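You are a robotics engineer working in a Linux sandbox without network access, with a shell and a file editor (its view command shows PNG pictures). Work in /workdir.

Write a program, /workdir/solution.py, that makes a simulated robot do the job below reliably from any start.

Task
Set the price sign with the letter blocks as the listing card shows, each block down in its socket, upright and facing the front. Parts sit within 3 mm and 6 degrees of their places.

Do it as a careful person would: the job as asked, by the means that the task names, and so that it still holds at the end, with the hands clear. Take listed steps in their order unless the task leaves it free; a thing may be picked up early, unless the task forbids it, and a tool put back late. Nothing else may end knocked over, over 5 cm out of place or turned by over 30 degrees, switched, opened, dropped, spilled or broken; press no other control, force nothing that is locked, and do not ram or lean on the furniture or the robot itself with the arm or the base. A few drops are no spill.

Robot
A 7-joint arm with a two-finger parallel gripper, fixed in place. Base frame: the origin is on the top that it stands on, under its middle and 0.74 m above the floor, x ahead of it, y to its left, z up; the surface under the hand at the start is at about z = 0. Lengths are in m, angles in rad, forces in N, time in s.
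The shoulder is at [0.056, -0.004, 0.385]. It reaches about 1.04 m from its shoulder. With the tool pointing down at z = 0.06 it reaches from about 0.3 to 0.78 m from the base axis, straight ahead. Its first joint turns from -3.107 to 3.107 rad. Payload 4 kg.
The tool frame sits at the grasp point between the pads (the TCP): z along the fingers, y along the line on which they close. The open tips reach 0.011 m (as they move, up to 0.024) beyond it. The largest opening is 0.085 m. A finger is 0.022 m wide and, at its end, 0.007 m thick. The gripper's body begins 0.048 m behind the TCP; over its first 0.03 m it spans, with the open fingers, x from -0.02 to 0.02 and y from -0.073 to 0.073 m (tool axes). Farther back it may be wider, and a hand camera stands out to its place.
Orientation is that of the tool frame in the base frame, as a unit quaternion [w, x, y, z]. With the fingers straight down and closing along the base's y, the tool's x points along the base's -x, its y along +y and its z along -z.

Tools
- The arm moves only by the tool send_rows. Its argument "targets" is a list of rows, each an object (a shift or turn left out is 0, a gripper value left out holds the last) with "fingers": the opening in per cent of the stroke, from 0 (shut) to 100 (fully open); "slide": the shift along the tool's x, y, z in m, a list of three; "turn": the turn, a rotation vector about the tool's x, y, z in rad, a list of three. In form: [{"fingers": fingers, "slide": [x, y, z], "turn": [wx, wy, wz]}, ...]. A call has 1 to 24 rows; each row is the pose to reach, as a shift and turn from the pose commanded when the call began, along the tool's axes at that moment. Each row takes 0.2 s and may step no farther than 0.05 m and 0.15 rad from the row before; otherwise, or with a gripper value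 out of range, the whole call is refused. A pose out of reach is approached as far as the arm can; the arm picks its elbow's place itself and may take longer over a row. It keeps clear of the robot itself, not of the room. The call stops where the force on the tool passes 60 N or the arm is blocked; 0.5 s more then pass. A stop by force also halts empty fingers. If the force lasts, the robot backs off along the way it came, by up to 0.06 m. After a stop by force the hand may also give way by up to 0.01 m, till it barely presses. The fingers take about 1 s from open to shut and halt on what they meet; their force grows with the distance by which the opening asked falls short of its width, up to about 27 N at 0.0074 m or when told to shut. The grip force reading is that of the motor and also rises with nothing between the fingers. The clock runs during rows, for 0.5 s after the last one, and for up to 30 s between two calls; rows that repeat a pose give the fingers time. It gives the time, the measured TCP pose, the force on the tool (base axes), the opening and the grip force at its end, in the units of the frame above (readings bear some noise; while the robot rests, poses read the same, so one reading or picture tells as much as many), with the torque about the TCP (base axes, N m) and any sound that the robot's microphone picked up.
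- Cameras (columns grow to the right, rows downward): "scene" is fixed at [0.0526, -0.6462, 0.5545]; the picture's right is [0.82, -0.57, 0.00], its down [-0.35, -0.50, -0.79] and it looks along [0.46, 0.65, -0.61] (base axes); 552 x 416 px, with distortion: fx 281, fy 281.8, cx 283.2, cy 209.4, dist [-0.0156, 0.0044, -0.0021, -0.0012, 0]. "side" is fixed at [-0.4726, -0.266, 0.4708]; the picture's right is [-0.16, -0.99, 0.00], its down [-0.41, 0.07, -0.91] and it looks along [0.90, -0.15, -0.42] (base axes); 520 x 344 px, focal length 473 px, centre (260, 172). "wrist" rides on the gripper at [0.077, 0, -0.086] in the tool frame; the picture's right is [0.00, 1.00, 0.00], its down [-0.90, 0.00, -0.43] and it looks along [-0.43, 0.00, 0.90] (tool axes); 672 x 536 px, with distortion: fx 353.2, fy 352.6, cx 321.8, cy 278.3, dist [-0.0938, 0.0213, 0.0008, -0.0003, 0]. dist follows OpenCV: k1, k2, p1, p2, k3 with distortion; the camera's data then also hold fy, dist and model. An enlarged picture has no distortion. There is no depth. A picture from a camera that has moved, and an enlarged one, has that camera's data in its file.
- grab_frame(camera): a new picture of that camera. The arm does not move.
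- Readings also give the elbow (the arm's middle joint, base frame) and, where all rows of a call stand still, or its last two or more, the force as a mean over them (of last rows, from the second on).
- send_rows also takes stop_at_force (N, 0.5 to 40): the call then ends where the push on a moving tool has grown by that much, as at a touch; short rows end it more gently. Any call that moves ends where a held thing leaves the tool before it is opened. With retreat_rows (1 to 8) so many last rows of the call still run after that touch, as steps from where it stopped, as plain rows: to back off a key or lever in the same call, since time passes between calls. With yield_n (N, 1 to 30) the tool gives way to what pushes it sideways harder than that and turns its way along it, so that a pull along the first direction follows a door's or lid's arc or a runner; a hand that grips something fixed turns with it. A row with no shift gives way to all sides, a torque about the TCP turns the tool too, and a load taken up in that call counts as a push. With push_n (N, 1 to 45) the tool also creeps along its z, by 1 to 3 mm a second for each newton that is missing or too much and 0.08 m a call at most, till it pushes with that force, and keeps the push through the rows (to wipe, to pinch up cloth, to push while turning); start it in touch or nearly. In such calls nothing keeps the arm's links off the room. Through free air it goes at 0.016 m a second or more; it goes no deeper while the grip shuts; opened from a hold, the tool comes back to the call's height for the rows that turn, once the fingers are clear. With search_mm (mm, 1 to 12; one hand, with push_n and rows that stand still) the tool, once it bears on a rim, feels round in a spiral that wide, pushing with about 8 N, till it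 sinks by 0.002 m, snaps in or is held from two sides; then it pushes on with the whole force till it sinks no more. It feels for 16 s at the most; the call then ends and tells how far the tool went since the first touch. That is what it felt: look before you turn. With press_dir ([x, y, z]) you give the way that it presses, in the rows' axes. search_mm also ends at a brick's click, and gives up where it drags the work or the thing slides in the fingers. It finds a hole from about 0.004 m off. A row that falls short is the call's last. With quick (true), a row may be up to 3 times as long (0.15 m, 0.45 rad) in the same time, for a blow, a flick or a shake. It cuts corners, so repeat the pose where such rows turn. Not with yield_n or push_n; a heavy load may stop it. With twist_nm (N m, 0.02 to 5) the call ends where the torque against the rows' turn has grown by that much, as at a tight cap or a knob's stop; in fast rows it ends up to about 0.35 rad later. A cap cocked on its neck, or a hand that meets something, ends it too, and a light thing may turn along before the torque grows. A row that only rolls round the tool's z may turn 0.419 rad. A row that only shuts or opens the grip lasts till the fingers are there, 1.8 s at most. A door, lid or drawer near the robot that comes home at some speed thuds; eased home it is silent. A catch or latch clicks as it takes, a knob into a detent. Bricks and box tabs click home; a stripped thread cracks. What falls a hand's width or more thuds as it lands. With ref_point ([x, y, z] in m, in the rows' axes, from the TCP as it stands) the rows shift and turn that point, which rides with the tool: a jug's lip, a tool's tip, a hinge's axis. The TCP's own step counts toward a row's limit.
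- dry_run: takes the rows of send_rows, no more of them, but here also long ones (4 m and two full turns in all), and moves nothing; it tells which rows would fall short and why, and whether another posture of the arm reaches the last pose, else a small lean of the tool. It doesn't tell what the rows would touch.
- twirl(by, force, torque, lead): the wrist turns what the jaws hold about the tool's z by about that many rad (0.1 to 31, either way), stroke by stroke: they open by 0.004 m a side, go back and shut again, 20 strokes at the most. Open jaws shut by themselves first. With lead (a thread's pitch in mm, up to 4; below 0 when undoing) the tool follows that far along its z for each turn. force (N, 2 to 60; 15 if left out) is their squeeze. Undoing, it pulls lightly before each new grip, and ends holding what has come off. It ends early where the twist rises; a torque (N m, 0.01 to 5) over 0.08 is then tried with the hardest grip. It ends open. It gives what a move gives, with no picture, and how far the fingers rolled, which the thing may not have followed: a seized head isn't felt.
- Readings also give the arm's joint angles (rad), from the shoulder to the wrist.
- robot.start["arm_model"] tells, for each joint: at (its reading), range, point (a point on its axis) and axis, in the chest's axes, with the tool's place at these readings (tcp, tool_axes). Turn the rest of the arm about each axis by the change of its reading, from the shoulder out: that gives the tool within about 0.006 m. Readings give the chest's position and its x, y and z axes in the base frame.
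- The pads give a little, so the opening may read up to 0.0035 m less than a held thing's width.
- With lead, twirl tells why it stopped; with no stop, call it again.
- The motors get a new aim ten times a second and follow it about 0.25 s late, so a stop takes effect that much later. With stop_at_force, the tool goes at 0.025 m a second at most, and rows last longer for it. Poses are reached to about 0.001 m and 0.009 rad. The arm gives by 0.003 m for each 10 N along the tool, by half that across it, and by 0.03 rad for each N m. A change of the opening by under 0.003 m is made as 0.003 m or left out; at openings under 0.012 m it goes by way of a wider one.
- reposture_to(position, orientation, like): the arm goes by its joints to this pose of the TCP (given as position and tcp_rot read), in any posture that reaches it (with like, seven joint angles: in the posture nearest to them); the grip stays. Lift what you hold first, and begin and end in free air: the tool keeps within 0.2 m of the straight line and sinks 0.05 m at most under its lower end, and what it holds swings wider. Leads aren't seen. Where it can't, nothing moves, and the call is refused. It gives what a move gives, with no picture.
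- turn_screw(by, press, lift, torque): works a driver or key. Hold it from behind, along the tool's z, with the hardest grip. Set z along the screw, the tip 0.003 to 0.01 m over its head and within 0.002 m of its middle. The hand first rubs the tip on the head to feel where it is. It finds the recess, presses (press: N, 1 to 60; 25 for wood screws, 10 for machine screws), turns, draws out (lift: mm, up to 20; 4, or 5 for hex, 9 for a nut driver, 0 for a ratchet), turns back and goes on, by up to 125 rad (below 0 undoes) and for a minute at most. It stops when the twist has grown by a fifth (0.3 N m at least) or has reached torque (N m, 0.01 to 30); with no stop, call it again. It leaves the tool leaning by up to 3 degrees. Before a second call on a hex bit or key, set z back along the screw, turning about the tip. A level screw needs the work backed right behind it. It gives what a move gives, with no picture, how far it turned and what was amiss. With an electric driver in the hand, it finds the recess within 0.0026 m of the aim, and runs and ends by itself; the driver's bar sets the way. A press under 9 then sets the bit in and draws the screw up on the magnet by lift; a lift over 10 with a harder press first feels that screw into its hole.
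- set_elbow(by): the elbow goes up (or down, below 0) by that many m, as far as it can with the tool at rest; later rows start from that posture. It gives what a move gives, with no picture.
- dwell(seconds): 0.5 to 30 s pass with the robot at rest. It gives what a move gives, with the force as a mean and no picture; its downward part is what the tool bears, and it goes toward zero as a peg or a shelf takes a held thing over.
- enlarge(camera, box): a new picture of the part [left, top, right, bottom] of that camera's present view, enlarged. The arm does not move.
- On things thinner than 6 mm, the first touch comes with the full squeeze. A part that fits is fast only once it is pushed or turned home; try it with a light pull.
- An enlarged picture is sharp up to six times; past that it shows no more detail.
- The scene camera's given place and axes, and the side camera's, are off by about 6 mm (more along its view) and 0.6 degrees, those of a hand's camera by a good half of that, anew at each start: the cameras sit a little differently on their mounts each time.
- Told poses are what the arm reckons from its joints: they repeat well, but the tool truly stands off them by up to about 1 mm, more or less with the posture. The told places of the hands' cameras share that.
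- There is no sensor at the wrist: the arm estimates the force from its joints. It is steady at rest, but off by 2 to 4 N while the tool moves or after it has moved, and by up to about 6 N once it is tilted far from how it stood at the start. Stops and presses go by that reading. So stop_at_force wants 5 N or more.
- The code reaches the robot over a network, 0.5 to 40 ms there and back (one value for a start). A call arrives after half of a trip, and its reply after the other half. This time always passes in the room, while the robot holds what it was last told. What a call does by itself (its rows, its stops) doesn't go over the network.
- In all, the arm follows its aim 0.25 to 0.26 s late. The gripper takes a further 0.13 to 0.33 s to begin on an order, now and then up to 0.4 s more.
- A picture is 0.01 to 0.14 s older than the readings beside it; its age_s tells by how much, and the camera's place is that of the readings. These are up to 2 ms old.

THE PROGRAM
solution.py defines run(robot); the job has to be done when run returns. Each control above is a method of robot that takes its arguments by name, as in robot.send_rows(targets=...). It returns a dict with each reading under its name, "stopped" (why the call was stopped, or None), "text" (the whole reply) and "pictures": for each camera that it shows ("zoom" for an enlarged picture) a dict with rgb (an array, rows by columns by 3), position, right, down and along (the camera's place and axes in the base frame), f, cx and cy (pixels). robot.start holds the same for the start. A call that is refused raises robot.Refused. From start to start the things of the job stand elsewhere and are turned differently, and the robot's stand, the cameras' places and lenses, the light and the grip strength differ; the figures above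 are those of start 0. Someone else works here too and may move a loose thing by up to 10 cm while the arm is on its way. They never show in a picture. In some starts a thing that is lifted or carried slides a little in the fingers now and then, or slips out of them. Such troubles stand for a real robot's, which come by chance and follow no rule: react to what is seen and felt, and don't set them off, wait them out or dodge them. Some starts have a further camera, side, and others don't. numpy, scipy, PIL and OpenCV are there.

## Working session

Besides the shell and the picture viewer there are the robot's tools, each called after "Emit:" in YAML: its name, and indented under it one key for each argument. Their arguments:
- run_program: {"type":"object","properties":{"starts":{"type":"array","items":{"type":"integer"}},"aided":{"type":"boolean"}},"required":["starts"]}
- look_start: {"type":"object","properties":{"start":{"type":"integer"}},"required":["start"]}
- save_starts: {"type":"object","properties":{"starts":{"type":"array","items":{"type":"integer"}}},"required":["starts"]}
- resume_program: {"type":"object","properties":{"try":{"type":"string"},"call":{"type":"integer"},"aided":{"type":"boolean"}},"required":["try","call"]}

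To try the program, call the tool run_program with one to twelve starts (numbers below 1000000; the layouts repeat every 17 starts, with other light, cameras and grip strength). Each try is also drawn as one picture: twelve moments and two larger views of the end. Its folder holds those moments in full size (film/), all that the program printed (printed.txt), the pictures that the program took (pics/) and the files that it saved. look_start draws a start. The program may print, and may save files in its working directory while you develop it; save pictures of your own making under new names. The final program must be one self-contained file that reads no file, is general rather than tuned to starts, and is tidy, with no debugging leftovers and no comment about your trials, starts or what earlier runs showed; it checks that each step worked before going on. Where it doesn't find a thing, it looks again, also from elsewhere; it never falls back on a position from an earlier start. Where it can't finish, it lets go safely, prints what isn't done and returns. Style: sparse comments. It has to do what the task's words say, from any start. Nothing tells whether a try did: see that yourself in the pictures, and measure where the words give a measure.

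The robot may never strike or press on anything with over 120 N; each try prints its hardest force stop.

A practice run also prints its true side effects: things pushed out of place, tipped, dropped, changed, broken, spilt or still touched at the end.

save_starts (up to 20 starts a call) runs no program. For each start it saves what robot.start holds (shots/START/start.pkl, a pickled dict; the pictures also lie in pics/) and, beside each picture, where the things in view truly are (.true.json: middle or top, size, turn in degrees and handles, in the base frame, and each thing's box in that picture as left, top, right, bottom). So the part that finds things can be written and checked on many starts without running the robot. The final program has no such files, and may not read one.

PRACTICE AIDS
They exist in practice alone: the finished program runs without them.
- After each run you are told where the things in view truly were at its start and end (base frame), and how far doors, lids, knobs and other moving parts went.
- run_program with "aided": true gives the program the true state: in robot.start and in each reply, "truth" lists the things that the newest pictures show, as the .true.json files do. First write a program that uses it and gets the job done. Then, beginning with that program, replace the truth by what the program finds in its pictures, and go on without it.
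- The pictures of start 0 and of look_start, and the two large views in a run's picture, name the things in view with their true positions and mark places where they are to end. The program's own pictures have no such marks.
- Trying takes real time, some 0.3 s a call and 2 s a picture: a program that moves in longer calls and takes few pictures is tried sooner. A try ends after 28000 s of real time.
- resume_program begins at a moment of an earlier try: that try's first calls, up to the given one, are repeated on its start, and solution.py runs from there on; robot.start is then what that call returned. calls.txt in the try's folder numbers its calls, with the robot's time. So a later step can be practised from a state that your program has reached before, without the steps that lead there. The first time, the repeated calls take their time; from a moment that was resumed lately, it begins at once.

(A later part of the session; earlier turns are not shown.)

```bash
cd /workdir; cat src/a_geom.py src/b_view.py
```

```text
"""Sets the price sign: reads the listing card, finds the letter blocks and seats each in its socket."""
import itertools

import cv2
import numpy as np
from scipy.optimize import linear_sum_assignment
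from scipy.spatial.transform import Rotation

EX, EY, UP = np.eye(3)

# Part sizes in m. Blocks and sign have x to the right, y to the back and z up.
BLOCK = np.array([0.012, 0.012, 0.019])
BLOCK_ROUNDING = 0.001
BOARD_TOP = 0.008
SIGN = np.array([0.105, 0.068])
ROW_Y = {"back": 0.034, "front": -0.034}
ROW_TOP = {"back": 0.044, "front": 0.022}
PITCH = 0.030
RIM = 0.01265
SOCKET_DEPTH = 0.012
SOCKETS = [("back", c) for c in range(6)] + [("front", c) for c in (0, 1, 3, 4, 5)]
CARD = np.array([0.42, 0.305])
CARD_LEAN = np.radians(30)
CELL_PITCH = 0.0642
CELL_UP = {"back": 0.1815, "front": 0.061}

STROKE = 0.085
CAMERA = np.array([0.077, 0.0, -0.086])
FINGERS_DOWN = np.diag([1.0, -1.0, -1.0])


class Stuck(Exception):
    """A step could not be done."""


# ---------------------------------------------------------------- geometry

def norm(v):
    return np.linalg.norm(v, axis=-1)


def unit(v):
    return v / np.maximum(norm(v), 1e-12)[..., None]


def wrap(angle):
    return (angle + np.pi) % (2 * np.pi) - np.pi


def turn(vector):
    return cv2.Rodrigues(np.asarray(vector, float))[0]


def turn_vector(R):
    return Rotation.from_matrix(R).as_rotvec()


def pose(p=(0, 0, 0), R=None):
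    T = np.eye(4)
    T[:3, 3] = p
    if R is not None:
        T[:3, :3] = R
    return T


def inv(T):
    return pose(-T[:3, :3].T @ T[:3, 3], T[:3, :3].T)


def carry(T, points):
    return np.asarray(points) @ T[:3, :3].T + T[:3, 3]


def shifted(T, by):
    return pose(T[:3, 3] + by, T[:3, :3])


def apart(A, B):
    return norm(A[:3, 3] - B[:3, 3]), norm(turn_vector(A[:3, :3].T @ B[:3, :3]))


def heading(T):
    return np.arctan2(T[1, 0], T[0, 0])


def box(centre, half, R=None):
    """A set of boxes is an array of rows: centre, half sizes, axes."""
    return np.concatenate([centre, half, (np.eye(3) if R is None else R).ravel()])[None]


def span(x, y, z):
    ends = np.array([x, y, z], float)
    return box(ends.mean(1), np.abs(ends[:, 1] - ends[:, 0]) / 2)


def drum(x, y, radius, z, n=4):
    half = [radius, radius * np.tan(np.pi / 2 / n), abs(z[1] - z[0]) / 2]
    return joined(box([x, y, np.mean(z)], half, turn(UP * np.pi * k / n)) for k in range(n))


def joined(sets):
    return np.concatenate([np.zeros((0, 15)), *sets])


def placed(boxes, T):
    axes = T[:3, :3] @ boxes[:, 6:].reshape(-1, 3, 3)
    return np.hstack([carry(T, boxes[:, :3]), boxes[:, 3:6], axes.reshape(-1, 9)])


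def block_box(T):
    return box(T[:3, 3], BLOCK, T[:3, :3])


def clearance(a, b, most=0.02):
    """Least gap between two sets of boxes by separating axes; below 0 they overlap."""
    Ra, Rb = a[:, 6:].reshape(-1, 3, 3), b[:, 6:].reshape(-1, 3, 3)
    local = np.einsum("nmi,mik->nmk", a[:, None, :3] - b[None, :, :3], Rb)
    rough = norm(np.maximum(np.abs(local) - b[None, :, 3:6], 0)) - norm(a[:, 3:6])[:, None]
    i, j = np.nonzero(rough < most)
    if not len(i):
        return most
    A, B = Ra[i].transpose(0, 2, 1), Rb[j].transpose(0, 2, 1)
    axes = unit(np.concatenate([A, B, np.cross(A[:, :, None], B[:, None]).reshape(-1, 9, 3)], 1))
    gaps = (np.abs(axes @ (a[i, :3] - b[j, :3])[:, :, None])
            - np.abs(axes @ Ra[i]) @ a[i, 3:6, None] - np.abs(axes @ Rb[j]) @ b[j, 3:6, None])[..., 0]
    gaps[norm(axes) < 0.5] = -np.inf
    return min(most, gaps.max(1).min())


def hidden(eye, points, boxes, grow=0.0):
    """Which points lie behind or inside one of the boxes."""
    R, half = boxes[:, 6:].reshape(-1, 3, 3), boxes[:, 3:6] + grow
    origin = np.einsum("mi,mik->mk", eye - boxes[:, :3], R)
    way = np.einsum("ni,mik->nmk", points - eye, R) + 1e-12
    t0, t1 = (-half - origin) / way, (half - origin) / way
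    enter, leave = np.minimum(t0, t1).max(2), np.maximum(t0, t1).min(2)
    return ((enter < leave) & (enter > 0) & (enter < 1)).any(1)


def tip_reach(opening):
    return np.sqrt(0.0572 ** 2 - (opening / 2 - 0.0055) ** 2) - 0.0326


HAND_BODY = joined([
    span((-0.02, 0.02), (-0.03, 0.03), (-0.048, -0.07)),
    span((-0.02, 0.02), (-0.055, 0.055), (-0.062, -0.103)),
    drum(0, 0, 0.04, (-0.103, -0.33)),
    span((-0.056, -0.03), (-0.014, 0.014), (-0.084, -0.123)),
    span((0.03, 0.079), (-0.049, 0.049), (-0.139, -0.169)),
    span((0.035, 0.07), (-0.006, 0.006), (-0.103, -0.128)),
    box([0.082, 0, -0.1], [0.013, 0.015, 0.013], turn(EY * -0.445))])

STAND = joined([
    span((-0.087, 0.121), (-0.128, 0.216), (0.064, 0.101)),
    drum(0, 0, 0.115, (0, 0.064), 8),
    drum(0.06, 0, 0.05, (0.1, 0.45)),
    drum(-0.05, 0.17, 0.045, (0.1, 1.0))])


def hand_boxes(opening):
    h, tip = opening / 2, tip_reach(opening)
    low, high = np.array([0, h + 0.023, tip - 0.049]), np.array([0, 0.061, tip - 0.097])
    link = high - low
    finger = joined([
        span((-0.011, 0.011), (h, h + 0.007), (tip - 0.04, tip)),
        span((-0.008, 0.008), (h + 0.007, h + 0.0135), (tip - 0.04, tip - 0.006)),
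        span((-0.014, 0.014), (h, h + 0.018), (tip - 0.056, tip - 0.038)),
        box((low + high) / 2, [0.015, 0.007, norm(link) / 2 + 0.007],
            turn(EX * np.arctan2(link[1], -link[2]))),
        span((-0.02, 0.02), (h - 0.012, h + 0.012), (tip - 0.057, -0.07))])
    return joined([HAND_BODY, finger, placed(finger, pose(R=turn(UP * np.pi)))])


SIGN_BOXES = joined([span((-SIGN[0], SIGN[0]), (0, SIGN[1]), (0, ROW_TOP["back"])),
                     span((-SIGN[0], SIGN[0]), (-SIGN[1], 0), (0, ROW_TOP["front"]))])


def socket_mouth(socket):
    row, column = socket
    return np.array([(column - 2.5) * PITCH, ROW_Y[row], ROW_TOP[row]])


def seat(sign, socket):
    return sign @ pose(socket_mouth(socket) + UP * (BLOCK[2] - SOCKET_DEPTH))


def socket_name(socket):
    return f"{socket[0]} row, place {socket[1] + 1}"


# ---------------------------------------------------------------- pictures

class View:
    """A picture with its camera; `mount` is the shared correction of the hand camera's place."""

    def __init__(self, picture, mount=None, hand=None):
        self.picture = picture
        self.told = pose(picture["position"], np.stack([picture[k] for k in ("right", "down", "along")], 1))
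        self.mount = np.eye(4) if mount is None else mount
        self.hand = joined([]) if hand is None else hand
        self.size = np.array(picture["rgb"].shape[1::-1])
        self.levels = {0: np.log(picture["rgb"].astype(np.float32) + 12)}

    @property
    def camera(self):
        return self.told @ self.mount

    @property
    def eye(self):
        return self.camera[:3, 3]

    def project(self, points):
        camera, p = self.camera, self.picture
        local = (np.asarray(points) - camera[:3, 3]) @ camera[:3, :3]
        depth = np.maximum(local[..., 2], 1e-4)
        x, y = np.clip(local[..., 0] / depth, -9, 9), np.clip(local[..., 1] / depth, -9, 9)
        if p.get("dist") is not None:
            k1, k2, p1, p2, k3 = p["dist"]
            r2 = np.minimum(x * x + y * y, 3)
            k = 1 + r2 * (k1 + r2 * (k2 + r2 * k3))
            x, y = (x * k + 2 * p1 * x * y + p2 * (r2 + 2 * x * x),
                    y * k + p1 * (r2 + 2 * y * y) + 2 * p2 * x * y)
        return np.stack([p["cx"] + p["f"] * x, p["cy"] + p.get("fy", p["f"]) * y], -1)

    def pixel(self, point):
        """The size of a pixel at that point."""
        camera = self.camera
        return max((point - camera[:3, 3]) @ camera[:3, 2], 0.02) / self.picture["f"]

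    def within(self, points, margin=3):
        at = self.project(points)
        return ((at >= margin) & (at < self.size - 1 - margin)).all(-1)

    def sees(self, points, blockers):
        eye = self.eye
        return (self.within(points) & ~hidden(eye, points, self.hand, 0.0008)
                & ~hidden(eye, points, blockers, -0.0004))

    def sample(self, points, blur=0.0):
        """Log colours at a 2-D grid of points, blurred by about that many pixels."""
        level = round(blur * 2) / 2 if blur < 2 else round(blur)
        if level not in self.levels:
            self.levels[level] = cv2.GaussianBlur(self.levels[0], (0, 0), level)
        at = self.project(points).astype(np.float32)
        return cv2.remap(self.levels[level], at[..., 0], at[..., 1], cv2.INTER_LINEAR,
                         borderMode=cv2.BORDER_REPLICATE)


def grid(T, half_x, half_y, step):
    """Points on the x-y plane of T, laid out like a picture seen from its +z."""
    nx, ny = int(round(half_x / step)), int(round(half_y / step))
    x, y = np.meshgrid(np.arange(-nx, nx + 1) * step, np.arange(ny, -ny - 1, -1) * step)
    return T[:3, 3] + x[..., None] * T[:3, 0] + y[..., None] * T[:3, 1]


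def white_of(view):
    """The colour cast, from the bright half of the picture that is near to grey."""
    colours = view.levels[0][::4, ::4].reshape(-1, 3)
    light = colours.mean(1)
    tint = colours - light[:, None]
    plain = (np.ptp(tint, axis=1) < 0.35) & (light > np.median(light) - 0.1)
    return np.median(tint[plain], 0) if plain.mean() > 0.03 else np.zeros(3)


def is_wood(colours, white):
    r, g, b = np.moveaxis(colours - white, -1, 0)
    return (r - b > 0.45) & (r - g > 0.16) & (g - b > 0.16)


def is_green(colours, white):
    r, g, b = np.moveaxis(colours - white, -1, 0)
    return (g - r > 0.15) & (g - b > 0.0)


def patches(view, test, centre, half, step):
    """Areas of a colour on a level plane, largest first: area, pose and half sizes of the bounding rectangle."""
    points = grid(pose(centre), half, half, step)
    mask = test(view.sample(points, 0.5), white_of(view)) & view.within(points, 0)
    mask = cv2.morphologyEx(mask.astype(np.uint8), cv2.MORPH_OPEN, np.ones((3, 3)))
    size = int(0.012 / step) | 1
    mask = cv2.morphologyEx(mask, cv2.MORPH_CLOSE, np.ones((size, size)))
    found = []
    for outline in cv2.findContours(mask, cv2.RETR_EXTERNAL, cv2.CHAIN_APPROX_SIMPLE)[0]:
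        x, y = outline[:, 0].T
        (cx, cy), (w, h), angle = cv2.minAreaRect((points[y, x, :2] * 1000).astype(np.float32))
        if w < h:
            w, h, angle = h, w, angle + 90
        found.append((cv2.contourArea(outline) * step ** 2,
                      pose([cx / 1000, cy / 1000, 0], turn(UP * np.radians(angle))), np.array([w, h]) / 2000))
    return sorted(found, key=lambda f: -f[0])


# ---------------------------------------------------------------- fitting models to edges

def along(starts, ends, count):
    t = np.linspace(0.14, 0.86, count)[None, :, None]
    points = starts[:, None] * (1 - t) + ends[:, None] * t
    return points.reshape(-1, 3), np.repeat(unit(ends - starts), count, 0)


def outline(centre, half_x, half_y):
    corners = centre + np.array([[-1, -1, 0], [1, -1, 0], [1, 1, 0], [-1, 1, 0]]) * [half_x, half_y, 0]
    return corners, np.roll(corners, -1, 0)


def sign_edges(empty):
    """The edge model of the sign: points, directions, and 1 where the left side is the darker one."""
    parts = [(*along(*outline(socket_mouth(s), RIM, RIM), 5), 1) for s in empty]
    for row, sides in (("back", [1, 2, 3]), ("front", [0, 1, 3])):
        starts, ends = outline(np.array([0, ROW_Y[row], ROW_TOP[row]]), SIGN[0] - 0.0002, SIGN[1] / 2 - 0.0002)
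        parts += [(*along(starts[[k]], ends[[k]], 12 if k % 2 else 30), 0) for k in sides]
    points, ways = np.concatenate([p[0] for p in parts]), np.concatenate([p[1] for p in parts])
    dark = np.concatenate([np.full(len(p[0]), p[2]) for p in parts])

    def edges(T, eye):
        shown = ~hidden(carry(inv(T), eye), points, SIGN_BOXES, -0.0006)
        return carry(T, points[shown]), ways[shown] @ T[:3, :3].T, dark[shown]
    return edges


def block_edges(T, eye):
    local = carry(inv(T), eye)
    facing = (np.abs(local) - BLOCK) / norm(local) > 0.045
    starts, ends = [], []
    for k in range(3):
        i, j = (k + 1) % 3, (k + 2) % 3
        for si, sj in itertools.product((-1, 1), repeat=2):
            shown = int(facing[i] and si * local[i] > 0) + int(facing[j] and sj * local[j] > 0)
            if not shown:
                continue
            out, axis = np.zeros(3), np.eye(3)[k]
            out[[i, j]] = si, sj
            middle = out * (BLOCK - BLOCK_ROUNDING)
            normal = unit(out if shown == 2 else np.cross(middle - local, axis))
            middle = middle + normal * np.sign(normal @ out) * BLOCK_ROUNDING
            starts.append(middle - axis * BLOCK[k])
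            ends.append(middle + axis * BLOCK[k])
    points, ways = along(np.reshape(starts, (-1, 3)), np.reshape(ends, (-1, 3)), 7)
    return carry(T, points), ways @ T[:3, :3].T, np.zeros(len(points))


def match_edges(view, model, T, reach, blockers):
    """For each visible model point: the point, its normal, the offset of the picture's edge and its contrast."""
    points, ways, dark = model(T, view.eye)
    shown = view.sees(points, blockers)
    points, ways, dark = points[shown], ways[shown], dark[shown]
    normals = unit(np.cross(ways, points - view.eye))
    if not len(points):
        return points, normals, np.zeros(0), np.zeros(0)
    pixel = view.pixel(points.mean(0))
    step = max(reach / 14, pixel / 2)
    count = max(int(round(reach / step)), 3) + 2
    steps = np.arange(-count, count + 1) * step
    lines = points[:, None] + normals[:, None] * steps[:, None]
    profile = sum(view.sample(lines + ways[:, None] * t, max(0.8 * step / pixel, 0.5))
                  for t in (-0.0012, -0.0004, 0.0004, 0.0012)) / 4
    jump = profile[:, 3:] + profile[:, 2:-1] - profile[:, 1:-2] - profile[:, :-3]
    contrast = np.where(dark[:, None] > 0, -jump.mean(2), np.sqrt((jump ** 2).mean(2))) / 2
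    at = (steps[1:-2] + steps[2:-1]) / 2
    left, mid, right = contrast[:, :-2], contrast[:, 1:-1], contrast[:, 2:]
    peaks = np.where((mid >= left) & (mid > right), np.maximum(mid, 0), 0)
    best = (np.sqrt(np.minimum(peaks, 0.4)) * np.exp(-(at[1:-1] / (reach + pixel)) ** 2)).argmax(1)
    left, mid, right, peak = (v[np.arange(len(best)), best] for v in (left, mid, right, peaks))
    fine = np.clip(0.5 * (left - right) / np.minimum(left - 2 * mid + right, -1e-6), -0.5, 0.5)
    return points, normals, at[1:-1][best] + fine * step, peak


def robust_solve(J, offsets, contrast, scale, prior, expected):
    weight = np.clip(contrast / 0.06, 0, 1) ** 2 / scale ** 2 / 4
    step = np.zeros(J.shape[1])
    for width in (4, 2, 1, 1):
        w = weight / (1 + ((offsets - J @ step) / (width * scale)) ** 2) ** 2
        step = np.linalg.solve(J.T @ (J * w[:, None]) + np.diag(prior ** -2.0),
                               J.T @ (w * offsets) + expected * prior ** -2.0)
    return step


def nudged(T, step):
    return pose(T[:3, 3] + step[:3], turn(step[3:]) @ T[:3, :3])


LEVEL = np.array([0.02, 0.02, 1e-6, 1e-6, 1e-6, 0.5])
FREE = np.array([0.02, 0.02, 0.02, 0.5, 0.5, 0.5])


def fit(views, model, T, reaches, blockers, freedom=LEVEL, axes=np.eye(3)):
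    """Moves a model onto the pictures' edges. `freedom` is how far it may shift along and turn about `axes`.

    Gives the pose, the share of its visible edges that were found, and their number."""
    moved = np.zeros(6)
    for reach in reaches:
        points, normals, offsets, contrast = (
            np.concatenate(v) for v in zip(*(match_edges(view, model, T, reach, blockers) for view in views)))
        if len(points) < 10:
            return T, 0.0, len(points)
        J = np.hstack([normals @ axes, np.cross(points - T[:3, 3], normals) @ axes])
        step = robust_solve(J, offsets, contrast, max(reach / 4, 0.0002), freedom, -moved)
        moved += step
        T = nudged(T, np.concatenate([axes @ step[:3], axes @ step[3:]]))
    tolerance = max(0.0005, 0.8 * max(view.pixel(T[:3, 3]) for view in views))
    return T, np.mean((np.abs(offsets - J @ step) < tolerance) & (contrast > 0.02)), len(points)


def calibrate(views, model, sign, mount, blockers):
    """Solves for the sign's pose and, in place, for the hand camera's mount."""
    prior = np.concatenate([LEVEL, [0.01] * 3, [0.01] * 3])
    for reach in (0.008, 0.005, 0.003, 0.0015, 0.001, 0.001):
        rows, offsets, contrast = [], [], []
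        for view in views:
            points, normals, offset, strength = match_edges(view, model, sign, reach, blockers)
            axes = view.camera[:3, :3]
            rows.append(np.hstack([normals, np.cross(points - sign[:3, 3], normals),
                                   -normals @ axes, -np.cross(points - view.eye, normals) @ axes]))
            offsets.append(offset)
            contrast.append(strength)
        expected = np.concatenate([np.zeros(6), -mount[:3, 3], -turn_vector(mount[:3, :3])])
        step = robust_solve(np.concatenate(rows), np.concatenate(offsets), np.concatenate(contrast),
                            max(reach / 3, 0.0005), prior, expected)
        sign = nudged(sign, step[:6])
        mount[:] = mount @ pose(step[6:9], turn(step[9:]))
    return sign
```

```bash
cd /workdir; cat src/bb_read.py
```

```text
# ---------------------------------------------------------------- reading

def ink(view, points, stroke):
    """How much darker than the paper around it each point is, in log units; `stroke` is in grid steps."""
    light = view.sample(points, 0.5).mean(2)
    size = int(stroke) | 1
    paper = cv2.morphologyEx(cv2.GaussianBlur(light, (0, 0), 1), cv2.MORPH_CLOSE, np.ones((size, size)))
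    return np.maximum(paper - light, 0)


def signature(marks):
    """A glyph's shape freed of its place and size, and its aspect; None for a blank face."""
    strength = np.percentile(marks, 96)
    if strength < 0.3:
        return None
    count, labels, stats, _ = cv2.connectedComponentsWithStats((marks > strength / 2).astype(np.uint8))
    middle = labels[marks.shape[0] // 5:-marks.shape[0] // 5, marks.shape[1] // 5:-marks.shape[1] // 5]
    inner = np.bincount(middle.ravel(), minlength=count)
    keep = (inner > 0.25 * stats[:, 4]) & (stats[:, 4] > 0.005 * marks.size) & (np.arange(count) > 0)
    if stats[keep, 4].sum() < 0.035 * marks.size:
        return None
    shape = np.clip(2 * marks / strength - 0.5, 0, 1) * cv2.dilate(keep[labels].astype(np.uint8), np.ones((3, 3)))
    m = cv2.moments(shape.astype(np.float32))
    spread = np.sqrt(np.array([m["mu20"], m["mu02"]]) / m["m00"]) + 1e-3
    x, y = np.meshgrid(*(m[k] / m["m00"] + np.linspace(-2.7, 2.7, 64) * s for k, s in zip(("m10", "m01"), spread)))
    shape = cv2.remap(shape.astype(np.float32), x.astype(np.float32), y.astype(np.float32), cv2.INTER_LINEAR)
    shape = cv2.GaussianBlur(shape, (0, 0), 1.5)[::2, ::2].ravel()
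    return unit(shape - shape.mean()), np.log(spread[0] / spread[1])


def likeness(a, b):
    return float(a[0] @ b[0] - 0.5 * max(abs(a[1] - b[1]) - 0.08, 0))


def cell(socket):
    """A cell of the card, in the frame of the middle of the card's foot."""
    face = pose(R=turn(EX * (np.pi / 2 - CARD_LEAN)))
    return face @ pose([(socket[1] - 2.5) * CELL_PITCH, CELL_UP[socket[0]], 0])


def flat_pose(model, seen):
    """The level pose that takes the model's points nearest to the seen ones."""
    a, b = (p[:, 0] + 1j * p[:, 1] for p in (model, seen))
    R = turn(UP * np.angle(np.sum((b - b.mean()) * np.conj(a - a.mean()))))
    return pose((seen.mean(0) - R @ model.mean(0)) * [1, 1, 0], R)


def find_card(view, guess):
    """The card's pose, from large glyphs that stand as the sign's sockets do."""
    points = grid(guess @ cell(("front", 2.5)) @ pose([0, 0.06, 0]), 0.55, 0.3, 0.0015)
    mask = (ink(view, points, 17) > 0.4) & view.within(points)
    mask = cv2.morphologyEx(mask.astype(np.uint8), cv2.MORPH_OPEN, np.ones((3, 3)))
    rays = np.array([points[y + h // 2, x + w // 2] - view.eye
                     for x, y, w, h, _ in cv2.connectedComponentsWithStats(mask)[2][1:]
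                     if 17 < h < 60 and 6 < w < 50]).reshape(-1, 3)
    rays = rays[rays[:, 2] < -0.02]
    cells = np.array([cell(s)[:3, 3] for s in SOCKETS])
    seen = view.eye + rays[None] * ((cells[:, 2:] - view.eye[2]) / rays[:, 2])[..., None]
    best, least = None, 0.008
    for i, j in itertools.permutations(range(len(rays)), 2):
        if abs(norm(seen[0, i] - seen[5, j]) - 5 * CELL_PITCH) < 0.03:
            card = flat_pose(cells[[0, 5]], seen[[0, 5], [i, j]])
            nearest = seen[np.arange(len(cells)), norm(seen - carry(card, cells)[:, None]).argmin(1)]
            card = flat_pose(cells, nearest)
            error = norm(nearest - carry(card, cells))
            if error.mean() < least and error.max() < 0.018:
                best, least = card, error.mean()
    return best


def read_card(view, card):
    glyphs = {s: signature(ink(view, grid(card @ cell(s), 0.03, 0.038, 0.0006), 36)) for s in SOCKETS}
    return glyphs if all(glyphs.values()) else None


def card_boxes(card):
    """The card with its prop, and the wall that it stands before."""
    face = placed(span((-CARD[0] / 2, CARD[0] / 2), (0, CARD[1]), (-0.07, 0.005)),
                  pose(R=turn(EX * (np.pi / 2 - CARD_LEAN))))
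    return placed(joined([face, span((-0.22, 0.22), (0.1, 0.2), (0, 0.15)),
                          span((-0.7, 0.7), (0.19, 0.6), (0, 2))]), card)


# A block's faces as seen from outside: pose and half height. Its top and its front bear the glyph.
FACES = [(pose(UP * BLOCK[2]), BLOCK[0]), (pose(-UP * BLOCK[2], turn(EX * np.pi)), BLOCK[0])] + [
    (pose(R=turn(UP * k * np.pi / 2)) @ pose(-EY * BLOCK[1], turn(EX * np.pi / 2)), BLOCK[2]) for k in range(4)]
MARKED = (0, 2)
SAME_SHAPE = [pose(R=turn(EX * flip) @ turn(UP * k * np.pi / 2)) for flip in (0, np.pi) for k in range(4)]


def read_face(T, half_height, views, blockers):
    """(seen, glyph) of one face, from the view that shows it best."""
    coarse = grid(T, 0.009, half_height - 0.005, 0.0045).reshape(-1, 3) + T[:3, 2] * 0.0005
    best, most = None, 0
    for view in views:
        slant = unit(view.eye - T[:3, 3]) @ T[:3, 2]
        pixels = slant * 0.024 / view.pixel(T[:3, 3])
        if slant > 0.2 and pixels > max(most, 15) and view.sees(coarse, blockers).all():
            best, most = view, pixels
    if best is None:
        return False, None
    return True, signature(ink(best, grid(T, 0.0108, half_height - 0.0012, 0.0003), 27))


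def identify(T, views, blockers, glyphs):
    """Tries each way round that a block may lie. Gives its glyph's key (None if it is none of them, or
    unread), its pose with the glyph's axes, the match, and whether the way round is certain."""
    options, read = [], False
    for way, S in enumerate(SAME_SHAPE):
        faces = [read_face(T @ S @ F, half, views, blockers) for F, half in FACES]
        if any(seen and (glyph is not None) != (k in MARKED) for k, (seen, glyph) in enumerate(faces)):
            continue
        shown = [(faces[k][1], weight) for k, weight in zip(MARKED, (2, 1)) if faces[k][0]]
        read |= bool(shown)
        for key, glyph in glyphs.items():
            score = (sum(w * likeness(glyph, g) for g, w in shown) / sum(w for _, w in shown)) if shown else 0
            options.append((score, way, key))
    if not read:
        return None, T, None, False
    score, way, key = max(options, key=lambda o: o[0])
    if score < 0.8:
        return None, T @ SAME_SHAPE[way], score, False
    rival = max((s for s, w, k in options if w != way and k == key), default=0)
    return key, T @ SAME_SHAPE[way], score, score - rival > 0.25


# ---------------------------------------------------------------- finding blocks

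LYING = turn(EY * np.pi / 2)


def top_faces(view, centre, half, height, lying, most):
    """Places and turns at which a level plane shows the outline of a block's upper face."""
    step = 0.001
    points = grid(pose([*centre[:2], height]), half, half, step)
    colours = view.sample(points, 0.5 * step / view.pixel(centre))
    tint = colours - white_of(view)
    coarse = points[::4, ::4]
    free = view.sees(coarse.reshape(-1, 3), joined([])).reshape(coarse.shape[:2]).astype(np.uint8)
    pale = (np.ptp(tint, axis=2) < 0.2) & (colours.mean(2) > np.log(45))
    pale &= cv2.resize(free, pale.shape, interpolation=cv2.INTER_NEAREST) > 0
    plausible = cv2.blur(pale.astype(np.float32), (17, 17)) > 0.45
    gx, gy = (cv2.Scharr(colours, cv2.CV_32F, *d) / 16 for d in ((1, 0), (0, 1)))
    xx, xy, yy = (gx * gx).mean(2), (gx * gy).mean(2), (gy * gy).mean(2)
    best, best_angle = np.zeros(pale.shape, np.float32), np.zeros(pale.shape)
    size, middle = pale.shape, (pale.shape[0] // 2,) * 2
    sides = (19, 12) if lying else (12, 12)
    for angle in np.radians(np.arange(0, 180 if lying else 90, 7.5)):
        c, s = np.cos(angle), -np.sin(angle)
        across = [np.sqrt(np.maximum(xx * a * a + 2 * xy * a * b + yy * b * b, 0)) for a, b in ((c, s), (-s, c))]
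        M = cv2.getRotationMatrix2D(middle, -np.degrees(angle), 1)
        score = 1
        for k in range(2):
            edge = np.maximum(across[k] - 1.5 * across[1 - k] - 0.006, 0)
            edge = cv2.warpAffine((edge / (edge + 0.04)).astype(np.float32), M, size)
            length = 2 * sides[1 - k] - 3
            edge = cv2.dilate(cv2.blur(edge, (1, length) if k == 0 else (length, 1)), np.ones((1, 2) if k == 0 else (2, 1)))
            for way in (-1, 1):
                score = score * (np.roll(edge, way * sides[k], 1 - k) + 0.06)
        score = cv2.warpAffine(score ** 0.25, M, size, flags=cv2.INTER_LINEAR | cv2.WARP_INVERSE_MAP)
        best_angle[score > best] = angle
        best = np.maximum(best, score)
    best *= plausible
    rows, columns = np.nonzero((best == cv2.dilate(best, np.ones((9, 9)))) & (best > 0.3))
    order = np.argsort(-best[rows, columns])[:most]
    return [(points[r, c], best_angle[r, c], best[r, c]) for r, c in zip(rows[order], columns[order])]


def support(view, point, sign):
    """The heights of what a block at that place may stand on."""
    if sign is not None:
        local = carry(inv(sign), point)
        if (np.abs(local[:2]) < SIGN).all():
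            row = "back" if local[1] > 0 else "front"
            sunk = any(norm((local - socket_mouth(s))[:2]) < 0.005 for s in SOCKETS)
            return [ROW_TOP[row]] + [ROW_TOP[row] - SOCKET_DEPTH] * sunk
    around = grid(pose([*point[:2], BOARD_TOP]), 0.028, 0.028, 0.004)
    green = is_green(view.sample(around, 1), white_of(view))[view.within(around)]
    share = green.mean() if len(green) else 0
    return [BOARD_TOP] * int(share > 0.08) + [0.0] * int(share < 0.4)


def looks_pale(view, T):
    top = max(FACES, key=lambda face: (T @ face[0])[2, 2])
    colours = view.sample(grid(T @ top[0], 0.01, top[1] - 0.002, 0.001), 0.5).reshape(-1, 3)
    paper = colours[colours.mean(1) >= np.percentile(colours.mean(1), 40)] - white_of(view)
    return np.mean(np.ptp(paper, axis=1) < 0.25) > 0.9 and paper.mean() > np.log(45)


def spot_blocks(view, centre, half, sign, fixed, known):
    """Poses of blocks that the view shows besides the known ones, each with the share of its edges found."""
    found = []
    for lying, tops in ((False, (0.043, 0.056, 0.075)), (True, (0.027, 0.046, 0.068))):
        size = BLOCK[0] if lying else BLOCK[2]
        for height in tops:
            for top, angle, _ in top_faces(view, centre, half, height, lying, 24):
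                if hidden(view.eye, top[None] - UP * 0.002, known)[0]:
                    continue
                for ground in (0.0, BOARD_TOP, *ROW_TOP.values(), *(z - SOCKET_DEPTH for z in ROW_TOP.values())):
                    at = view.eye + (top - view.eye) * (ground + 2 * size - view.eye[2]) / (top[2] - view.eye[2])
                    if abs(at[2] - height) < 0.012 and ground in support(view, at, sign):
                        T = pose(at - UP * size, turn(UP * angle) @ (LYING if lying else np.eye(3)))
                        T, share, count = fit([view], block_edges, T, (0.002, 0.001), joined([fixed, known]))
                        if share > 0.5 and count >= 20 and looks_pale(view, T):
                            found.append((T, share, count))
    chosen = []
    for T, _, _ in sorted(found, key=lambda f: -f[1] * f[2] ** 0.3):
        taken = joined([known, *(block_box(C) for C, _ in chosen)])
        if clearance(block_box(T), taken) > -0.002 and not hidden(view.eye, T[None, :3, 3], taken)[0]:
            T, share, count = fit([view], block_edges, T, (0.001, 0.001), joined([fixed, taken]))
            if share > 0.5 and count >= 20:
                chosen.append((T, share))
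    return chosen
```

```bash
cd /workdir; cat src/c_arm.py src/d_eyes.py; cat dev/exp2.py; cat dev/t_read.py dev/truth.py dev/mont.py dev/m.py
```

```text
# ---------------------------------------------------------------- the arm

def tool_turn(yaw, tilt):
    return turn(tilt) @ turn(UP * yaw) @ FINGERS_DOWN


def yaw_and_tilt(R):
    axis = np.cross(-UP, R[:, 2])
    tilt = unit(axis) * np.arctan2(norm(axis), -R[2, 2])
    return heading(turn(-tilt) @ R), tilt


def percent(opening):
    return float(np.clip(100 * opening / STROKE, 0, 100))


class Arm:
    def __init__(self, robot):
        self.robot = robot
        self.state = robot.start
        self.aim = self.tool
        model = robot.start["arm_model"]
        joints = np.array(model["point"]) + robot.start["chest position"]
        self.shoulder = np.array([joints[0, 0], joints[0, 1], joints[1, 2]])
        self.wrist_back = norm(np.array(model["tcp"]) - model["point"][5])
        upper, fore = norm(joints[3] - joints[1]), norm(joints[5] - joints[3])
        self.nearest = np.sqrt(upper ** 2 + fore ** 2 + 2 * upper * fore * np.cos(model["range"][3][1]))
        self.farthest = upper + fore

    @property
    def tool(self):
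        w, x, y, z = self.state["tcp_rot"]
        return pose(self.state["position"], Rotation.from_quat([x, y, z, w]).as_matrix())

    @property
    def opening(self):
        return float(np.clip(self.state["opening"], 0, STROKE))

    def bearing(self, point):
        return np.arctan2(*(point - self.shoulder)[1::-1])

    def roll(self, T):
        """The hand's turn from the middle of its last joint, where the camera is on the far side."""
        return wrap(yaw_and_tilt(T[:3, :3])[0] - self.bearing(T[:3, 3] - T[:3, 2] * self.wrist_back))

    def slack(self, T):
        """How far the wrist is from the inner or outer end of its reach."""
        distance = norm(T[:3, 3] - T[:3, 2] * self.wrist_back - self.shoulder)
        return min(distance - self.nearest, self.farthest - distance)

    def reaches(self, T):
        return self.slack(T) > 0.012 and abs(self.roll(T)) < 2.5

    def into_reach(self, T):
        for _ in range(20):
            if self.slack(T) > 0.01:
                break
            out = T[:3, 3] - T[:3, 2] * self.wrist_back - self.shoulder
            T = shifted(T, unit(out * [1, 1, 0]) * (0.005 if norm(out) < self.nearest + 0.1 else -0.005))
        return T

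    def line(self, A, B, stride=0.04, ease=True):
        """Poses from A to B that never roll the hand through the end of its last joint."""
        (yaw_a, tilt_a), (yaw_b, tilt_b) = yaw_and_tilt(A[:3, :3]), yaw_and_tilt(B[:3, :3])
        swing = wrap(yaw_b - yaw_a)
        if abs(swing) > 1:
            rolled = self.roll(B) - self.roll(A)
            swing = rolled + wrap(swing - rolled)
        length = max(norm(B[:3, 3] - A[:3, 3]) / stride, (abs(swing) + norm(tilt_b - tilt_a)) / 0.135)
        count = max(1, int(np.ceil(length)))
        steps = np.ones(count)
        if ease and length > 1:
            steps = np.concatenate([[0.5], np.ones(max(count - 1, 1)), [0.5]])
        return [pose(A[:3, 3] + (B[:3, 3] - A[:3, 3]) * t,
                     tool_turn(yaw_a + swing * t, tilt_a + (tilt_b - tilt_a) * t))
                for t in np.cumsum(steps) / steps.sum()]

    def rows(self, poses):
        steps = [inv(self.aim) @ T for T in poses]
        return [{"slide": S[:3, 3].tolist(), "turn": turn_vector(S[:3, :3]).tolist()} for S in steps]

    def can_follow(self, poses):
        chosen = np.unique(np.linspace(0, len(poses) - 1, 22).round().astype(int))
        try:
            return "fall short" not in self.robot.dry_run(targets=self.rows([poses[k] for k in chosen]))["text"]
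        except self.robot.Refused:
            return True

    def follow(self, poses, opening=None, **options):
        """Runs through the poses; gives why the arm stopped, or None."""
        for first in range(0, len(poses), 20):
            part = poses[first:first + 20]
            rows = self.rows(part)
            if opening is not None:
                rows = [dict(row, fingers=percent(opening)) for row in rows]
            self.state = self.robot.send_rows(targets=rows, **options)
            self.aim = part[-1]
            distance, angle = apart(self.tool, self.aim)
            if self.state["stopped"] or distance > 0.008 or angle > 0.06:
                self.aim = self.tool
                return self.state["stopped"] or "fell short"
        return None

    def move(self, T, stride=0.04, **options):
        return self.follow(self.line(self.aim, T, stride) + [T], **options)

    def grip(self, opening):
        self.follow([self.aim], opening)


# ---------------------------------------------------------------- the robot in its room

def corners(T, half):
    return carry(T, np.array(list(itertools.product((-1, 1), repeat=3))) * half)


TABLE = span((-2, 2), (-2, 2), (-0.2, 0))
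GAZE = unit(np.array([-0.13, 0.0, 1.0]))


class Room:
    """What is known of the table, and safe ways to move and look over it."""

    def __init__(self, robot):
        self.robot = robot
        self.arm = Arm(robot)
        self.mount = np.eye(4)
        self.lens = robot.start["pictures"]["wrist"]
        self.lens_in_tool = inv(self.arm.tool) @ View(self.lens).told
        self.sign = None
        self.card = joined([])
        self.boards = []
        self.blocks = []
        self.in_hand = None

    def solids(self, but=None):
        sign = [] if self.sign is None else [placed(SIGN_BOXES, self.sign)]
        return joined([STAND, *sign, *(block_box(b.T) for b in self.blocks if b is not but)])

    def obstacles(self, but=None):
        return joined([TABLE, self.card, *self.boards, self.solids(but)])

    def load(self, opening):
        held = [] if self.in_hand is None else [block_box(self.in_hand)]
        return joined([hand_boxes(opening), *held])

    def route(self, goal, opening=None):
        """The lowest clear way to a pose, or None."""
        arm, obstacles = self.arm, self.obstacles()
        load = joined([self.load(arm.opening), *([] if opening is None else [hand_boxes(opening)])])
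        ends = [clearance(placed(load, T), obstacles) for T in (arm.aim, goal)]
        if ends[1] < 0.002:
            return None
        for height in (0, 0.12, 0.14, 0.17, 0.21, 0.26, 0.32, 0.4):
            tops = [arm.into_reach(shifted(T, UP * (height - T[2, 3]))) if T[2, 3] < height - 0.005 else T
                    for T in (arm.aim, goal)]
            legs = [(A, B) for A, B in itertools.pairwise([arm.aim, *tops, goal]) if A is not B]
            if all(clearance(placed(load, arm.into_reach(T)), obstacles) >= min(
                    0.015, *(gap - 0.001 + 0.2 * norm(T[:3, 3] - end[:3, 3]) for gap, end in zip(ends, (arm.aim, goal))))
                   for A, B in legs for T in arm.line(A, B, 0.015, ease=False)):
                stride = 0.04 if self.in_hand is None else 0.03
                return [arm.into_reach(T) for A, B in legs for T in arm.line(A, B, stride)] + [goal]
        return None

    def travel(self, goal, opening=None):
        way = self.route(goal, opening)
        if way is None:
            raise Stuck("no clear way for the hand")
        why = self.arm.follow(way, opening)
        if why:
            raise Stuck(f"the arm stopped on its way ({why})")

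    def view_from(self, tool):
        view = View(dict(self.lens, rgb=self.lens["rgb"][:1, :1]), self.mount, placed(self.load(self.arm.opening), tool))
        view.told, view.size = tool @ self.lens_in_tool, np.array(self.lens["rgb"].shape[1::-1])
        return view

    def snap(self, points=None):
        """A picture from the hand, enlarged to those points."""
        frame = self.view_from(self.arm.tool)
        low, high = np.zeros(2), frame.size
        if points is not None:
            at = frame.project(points)
            low, high = np.maximum(at.min(0) - 6, low), np.minimum(at.max(0) + 6, high)
        if points is None or (high - low).min() < 40:
            picture = self.robot.grab_frame(camera="wrist")["pictures"]["wrist"]
        else:
            picture = self.robot.enlarge(camera="wrist", box=[int(v) for v in (*low, *high)])["pictures"]["zoom"]
        return View(picture, self.mount, frame.hand)

    def gaze(self, target, distance, yaw, lean):
        R = turn(UP * yaw) @ turn(EY * lean) @ FINGERS_DOWN
        return pose(target - R @ (GAZE * distance + CAMERA), R)

    def go_look(self, target, distance, side=UP, yaw=None, must_see=None, but=None):
        """Takes the camera to where it sees the target from about that side."""
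        arm, options = self.arm, []
        yaws = arm.bearing(target) + np.arange(-6, 7) * np.pi / 8 if yaw is None else yaw + np.array([0, -0.3, 0.3])
        for turned, lean, far in itertools.product(yaws, np.arange(-0.45, 0.95, 0.15), (1, 1.2, 1.5)):
            T = self.gaze(target, distance * far, turned, lean)
            if arm.reaches(T) and arm.slack(T) > 0.02:
                cost = (3 * norm(-T[:3, :3] @ GAZE - unit(side)) + 2 * (far - 1) + 0.3 * abs(lean)
                        + 0.15 * abs(arm.roll(T) - arm.roll(arm.aim)) + 0.1 * abs(arm.roll(T)))
                options.append((cost + (0 if yaw is None else abs(turned - yaw)), T))
        points = np.atleast_2d(target if must_see is None else must_see)
        obstacles, load = self.obstacles(), self.load(arm.opening)
        for _, T in sorted(options, key=lambda o: o[0]):
            if (clearance(placed(load, T), obstacles, 0.04) > 0.03
                    and self.view_from(T).sees(points, self.solids(but)).all()):
                way = self.route(T)
                if way and arm.can_follow(way):
                    why = arm.follow(way + [T])
                    if why:
                        raise Stuck(f"the arm stopped on its way ({why})")
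                    return True
        return False


import pickle
LOG=open('log.txt','w')
def log(*a): print(*a,file=LOG,flush=True)
def mm(v): return np.round(np.asarray(v)*1000,2).tolist()
class Bk:
    def __init__(s,T): s.T=T
def run(robot):
    room=Room(robot); arm=room.arm; n=[0]
    rng=np.random.default_rng(int(abs(robot.start['position'][0])*1e4))
    def keep(name,v,**kw):
        pickle.dump(dict(pic=v.picture,mount=room.mount,hand=v.hand,tool=arm.tool,sign=room.sign,truth=TR[0],**kw),open(f'{n[0]:02d}_{name}.pkl','wb')); n[0]+=1
    TR=[None]
    class W:
        Refused=robot.Refused
        def __getattr__(s,k):
            def f(**kw):
                r=getattr(robot,k)(**kw)
                if r.get('pictures'): TR[0]=r.get('truth')
                if r['stopped'] and k!='dry_run': log('STOP',r['stopped'][:150])
                if 'hardest' in r['text']: log([l for l in r['text'].split('\n') if 'hardest' in l])
                return r
            return f
    room.robot=arm.robot=W()
    f=patches(View(robot.start['pictures']['scene']),is_wood,np.array([0.4,0,0.03]),0.6,0.003)[0]
    log('wood',f[0],mm(f[1][:3,3]),np.degrees(heading(f[1])),f[2])
    T={t['name']:pose(t['centre'],turn(UP*np.radians(t['yaw']))) for t in robot.start['truth']}
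    sign=shifted(T['price sign base'],-UP*0.022); room.sign=sign
    arm.move(shifted(arm.aim,UP*(0.36-arm.aim[2,3])))
    arm.follow([shifted(arm.aim,(sign[:3,3]+UP*0.34-arm.aim[:3,3])*t) for t in np.linspace(0.08,1,12)])
    b=arm.bearing(sign[:3,3]); q=Rotation.from_matrix(tool_turn(b,np.zeros(3))).as_quat()
    arm.state=robot.reposture_to(position=arm.aim[:3,3].tolist(),orientation=np.roll(q,1).tolist(),like=[-b,0.4,0,1.7,0,1.0,0]); arm.aim=arm.tool
    log(arm.state['joint angles']); keep('high',room.snap())
    room.card=placed(span((-1,1),(0.2,1),(0,1.5)),sign)
    views=[]; h=heading(sign)
    for yaw,side in [(h+1.57,[0,0.15,1]),(h,[0,0,1]),(h-1.57,[0,-0.5,1])]:
        log(room.go_look(sign[:3,3]+UP*0.045,0.23,sign[:3,:3]@np.array(side),yaw),arm.state['joint angles']); views.append(room.snap(corners(shifted(sign,UP*.022),[.12,.08,.022]))); keep('cal',views[-1])
    model=sign_edges(SOCKETS); none=joined([])
    room.sign=sign=calibrate(views,model,sign,room.mount,none)
    log('mount',mm(room.mount[:3,3]),mm(turn_vector(room.mount[:3,:3])),'sign',mm(sign[:3,3]),np.degrees(heading(sign)),[fit([v],model,sign,[0.001],none)[1:] for v in views])
    room.card=joined([])
    log(room.go_look(carry(sign,[0,0.26,0.11]),0.45,sign[:3,:3]@np.array([0,-1,0.8]),h-1.57),arm.state['joint angles']); keep('card',room.snap())
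    room.card=placed(span((-1,1),(0.2,1),(0,1.5)),sign)
    room.blocks=[Bk(v) for k,v in T.items() if k.endswith('block')]
    for a,P,hf in patches(View(robot.start['pictures']['scene']),is_green,np.array([0.4,0,0.008]),0.6,0.003)[:2]:
        log('green',a,mm(P[:3,3]),hf)
        log(room.go_look(P[:3,3]+UP*0.05,0.22),arm.state['joint angles']); keep('board',room.snap(corners(pose(P[:3,3]+UP*0.03,sign[:3,:3]),[.1,.1,.02])),centre=P[:3,3])
    spots=[carry(sign,p) for p in [(0.03,-0.16,0),(0.0,0.02,0),(0.135,0,0),(-0.2,0.0,0),(-0.1,-0.12,0)]]
    names=[k for k in ['letter a block','digit eight block','letter t block','letter d block','letter c block'] if k in T]
    for name,spot in zip(names,spots):
        B=T[name]; G=pose([0,0,BLOCK[2]-0.018+tip_reach(0.024)],FINGERS_DOWN)
        G=min([B@pose(R=turn(UP*k*np.pi/2))@G for k in range(4)],key=lambda X:abs(arm.roll(X)))
        room.blocks=[b for b in room.blocks if b.T is not B]
        room.travel(shifted(G,UP*0.07),0.04); arm.move(G,stop_at_force=8); arm.grip(0)
        room.in_hand=inv(arm.tool)@B
        log(arm.move(shifted(arm.aim,UP*0.08)))
        keep('held',room.snap(corners(arm.tool@room.in_hand,BLOCK+0.02)),held=room.in_hand)
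        end=pose(spot+UP*0.135+np.r_[rng.normal(0,0.015,2),0],turn(UP*rng.uniform(-.5,.5))@arm.aim[:3,:3])
        way=arm.line(arm.aim,end,0.015,ease=False)
        if len(way)>5: log(arm.follow(way[:-5]))
        log(arm.follow(way[-5:],0.05)); room.in_hand=None; arm.grip(0.05)
        log(name,[l for l in arm.state['text'].split('\n') if l.split(':')[0] not in robot.start and 'joints allow' not in l])
    for spot in spots:
        for side in ([0.2,0.1,1],[-0.2,-0.5,1]):
            if room.go_look(spot+UP*0.05,0.25,sign[:3,:3]@np.array(side)): keep('drop',room.snap(corners(pose(spot+UP*0.03),[.12,.12,.02])),centre=spot)
import sys,time; sys.path.insert(0,'dev'); sys.path.insert(0,'.')
from mont import *
from solution import *
TXT=dict(zip(SOCKETS,'JACKETXS$18'))
def load(f):
    d=pickle.load(open(f,'rb')); return d,View(d['pic'],d['mount'],d['hand'])
for s in sys.argv[1:]:
    d,v=load(glob.glob(f'runs/007_start{s}/*_card.pkl')[0]); sign=d['sign']
    t=time.time(); card=find_card(v,sign@pose([0,0.2,0])); gl=read_card(v,card)
    print('==',s,np.round(carry(card,[0,0.0965,0]),3),round(np.degrees(heading(card)),1),[(t['centre'],t['yaw']) for t in d['truth'] if 'card' in t['name']],round(time.time()-t,2))
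    truth={}
    fs=sorted(glob.glob(f'runs/007_start{s}/*_drop.pkl'))
    for f in sorted(glob.glob(f'runs/007_start{s}/*_board.pkl'))+fs:
        d,v=load(f); t=time.time()
        if 'drop' in f:
            for g in fs: truth.update({t['name']:t for t in pickle.load(open(g,'rb'))['truth']})
        else: truth={t['name']:t for t in d['truth']}
        tr={k:t for k,t in truth.items() if k.endswith('block')}
        fixed=joined([STAND,placed(SIGN_BOXES,sign)])
        found=spot_blocks(v,d['centre'],0.15,sign,fixed,joined([])); dt=time.time()-t
        out=[];hit=set()
        for T,q in found:
            k=min(tr,key=lambda k:norm(T[:3,3]-tr[k]['centre'])); e=norm(T[:3,3]-tr[k]['centre'])
            key,T2,sc,sure=identify(T,[v],joined([fixed]+[block_box(C) for C,_ in found if C is not T]),gl)
            if e<0.004: hit.add(k)
            out.append('%s%s%s:%.1f q%.2f %s%s%s'%('' if e<0.004 else '!FP ',k.split()[-2][:3],'_' if tr[k]['tilt']>5 else '',e*1000,q,TXT.get(key,'-'),'' if sc is None else ('%.2f'%sc)[1:],'' if sure or key is None else '?'))
        miss=[k.split()[-2] for k,t in tr.items() if k not in hit and np.abs(np.array(t['centre'])-d['centre'])[:2].max()<0.11 and v.sees(corners(pose(np.array(t['centre'])+UP*0.015),[.014,.014,0.004]),fixed).all()]
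        print(f[-12:-4],'%.1fs'%dt,' | '.join(out),'MISS %s'%miss if miss else '')
import json,glob,os,numpy as np
def things(s):
    T={}
    for f in glob.glob(f'shots/{s}/pics/*.true.json'):
        for t in json.load(open(f))['things']: T[t['name']]=t
    return T
if __name__=='__main__':
    ss=sorted(int(os.path.basename(d)) for d in glob.glob('shots/*'))
    names=set()
    for s in ss:
        T=things(s); names|=set(T)
        print(s,len(T),[(n,T[n]['centre'],T[n]['yaw']) for n in T if 'block' not in n.split()[-1]])
    print(names)
    for s in [1,6,13]:
        T=things(s)
        for n in T: print(s,n,T[n]['centre'],T[n]['size'],T[n]['yaw'],T[n]['tilt'], {k:v for k,v in T[n].items() if k not in('centre','size','yaw','tilt','box','name')})
import sys,pickle,cv2,numpy as np,glob,os
def mont(ims,cols,labels=None):
    h=max(i.shape[0] for i in ims);w=max(i.shape[1] for i in ims)
    rows=(len(ims)+cols-1)//cols
    out=np.zeros((h*rows,w*cols,3),np.uint8)
    for k,i in enumerate(ims):
        if i.ndim==2: i=np.dstack([i]*3)
        r,c=divmod(k,cols); out[r*h:r*h+i.shape[0],c*w:c*w+i.shape[1]]=i
        if labels: cv2.putText(out,str(labels[k]),(c*w+3,r*h+14),0,0.5,(255,255,0),1)
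    return out
def save(p,im): cv2.imwrite(p,im[...,::-1] if im.ndim==3 else im)
if __name__=='__main__':
    ss=sorted(int(os.path.basename(d)) for d in glob.glob('shots/*'))
    S={s:pickle.load(open(f'shots/{s}/start.pkl','rb')) for s in ss}
    for s in ss: print(s,list(S[s]['pictures']),S[s]['position'],S[s]['tcp_rot'],S[s]['pictures']['scene']['position'],S[s]['pictures']['wrist']['f'],S[s]['pictures']['wrist']['rgb'].shape,S[s]['pictures']['scene']['rgb'].shape)
    for cam in['scene','wrist']:
        for k in range(0,len(ss),6):
            save(f'view/m_{cam}_{k//6}.png',mont([S[s]['pictures'][cam]['rgb'] for s in ss[k:k+6]],3,ss[k:k+6]))
import sys; sys.path.insert(0,'/workdir/dev')
from mont import *
cols=int(sys.argv[1]); fs=sys.argv[2:]
save('/workdir/view/m.png',mont([cv2.imread(f)[...,::-1] for f in fs],cols,[os.path.basename(f)[:-4] for f in fs]))
```

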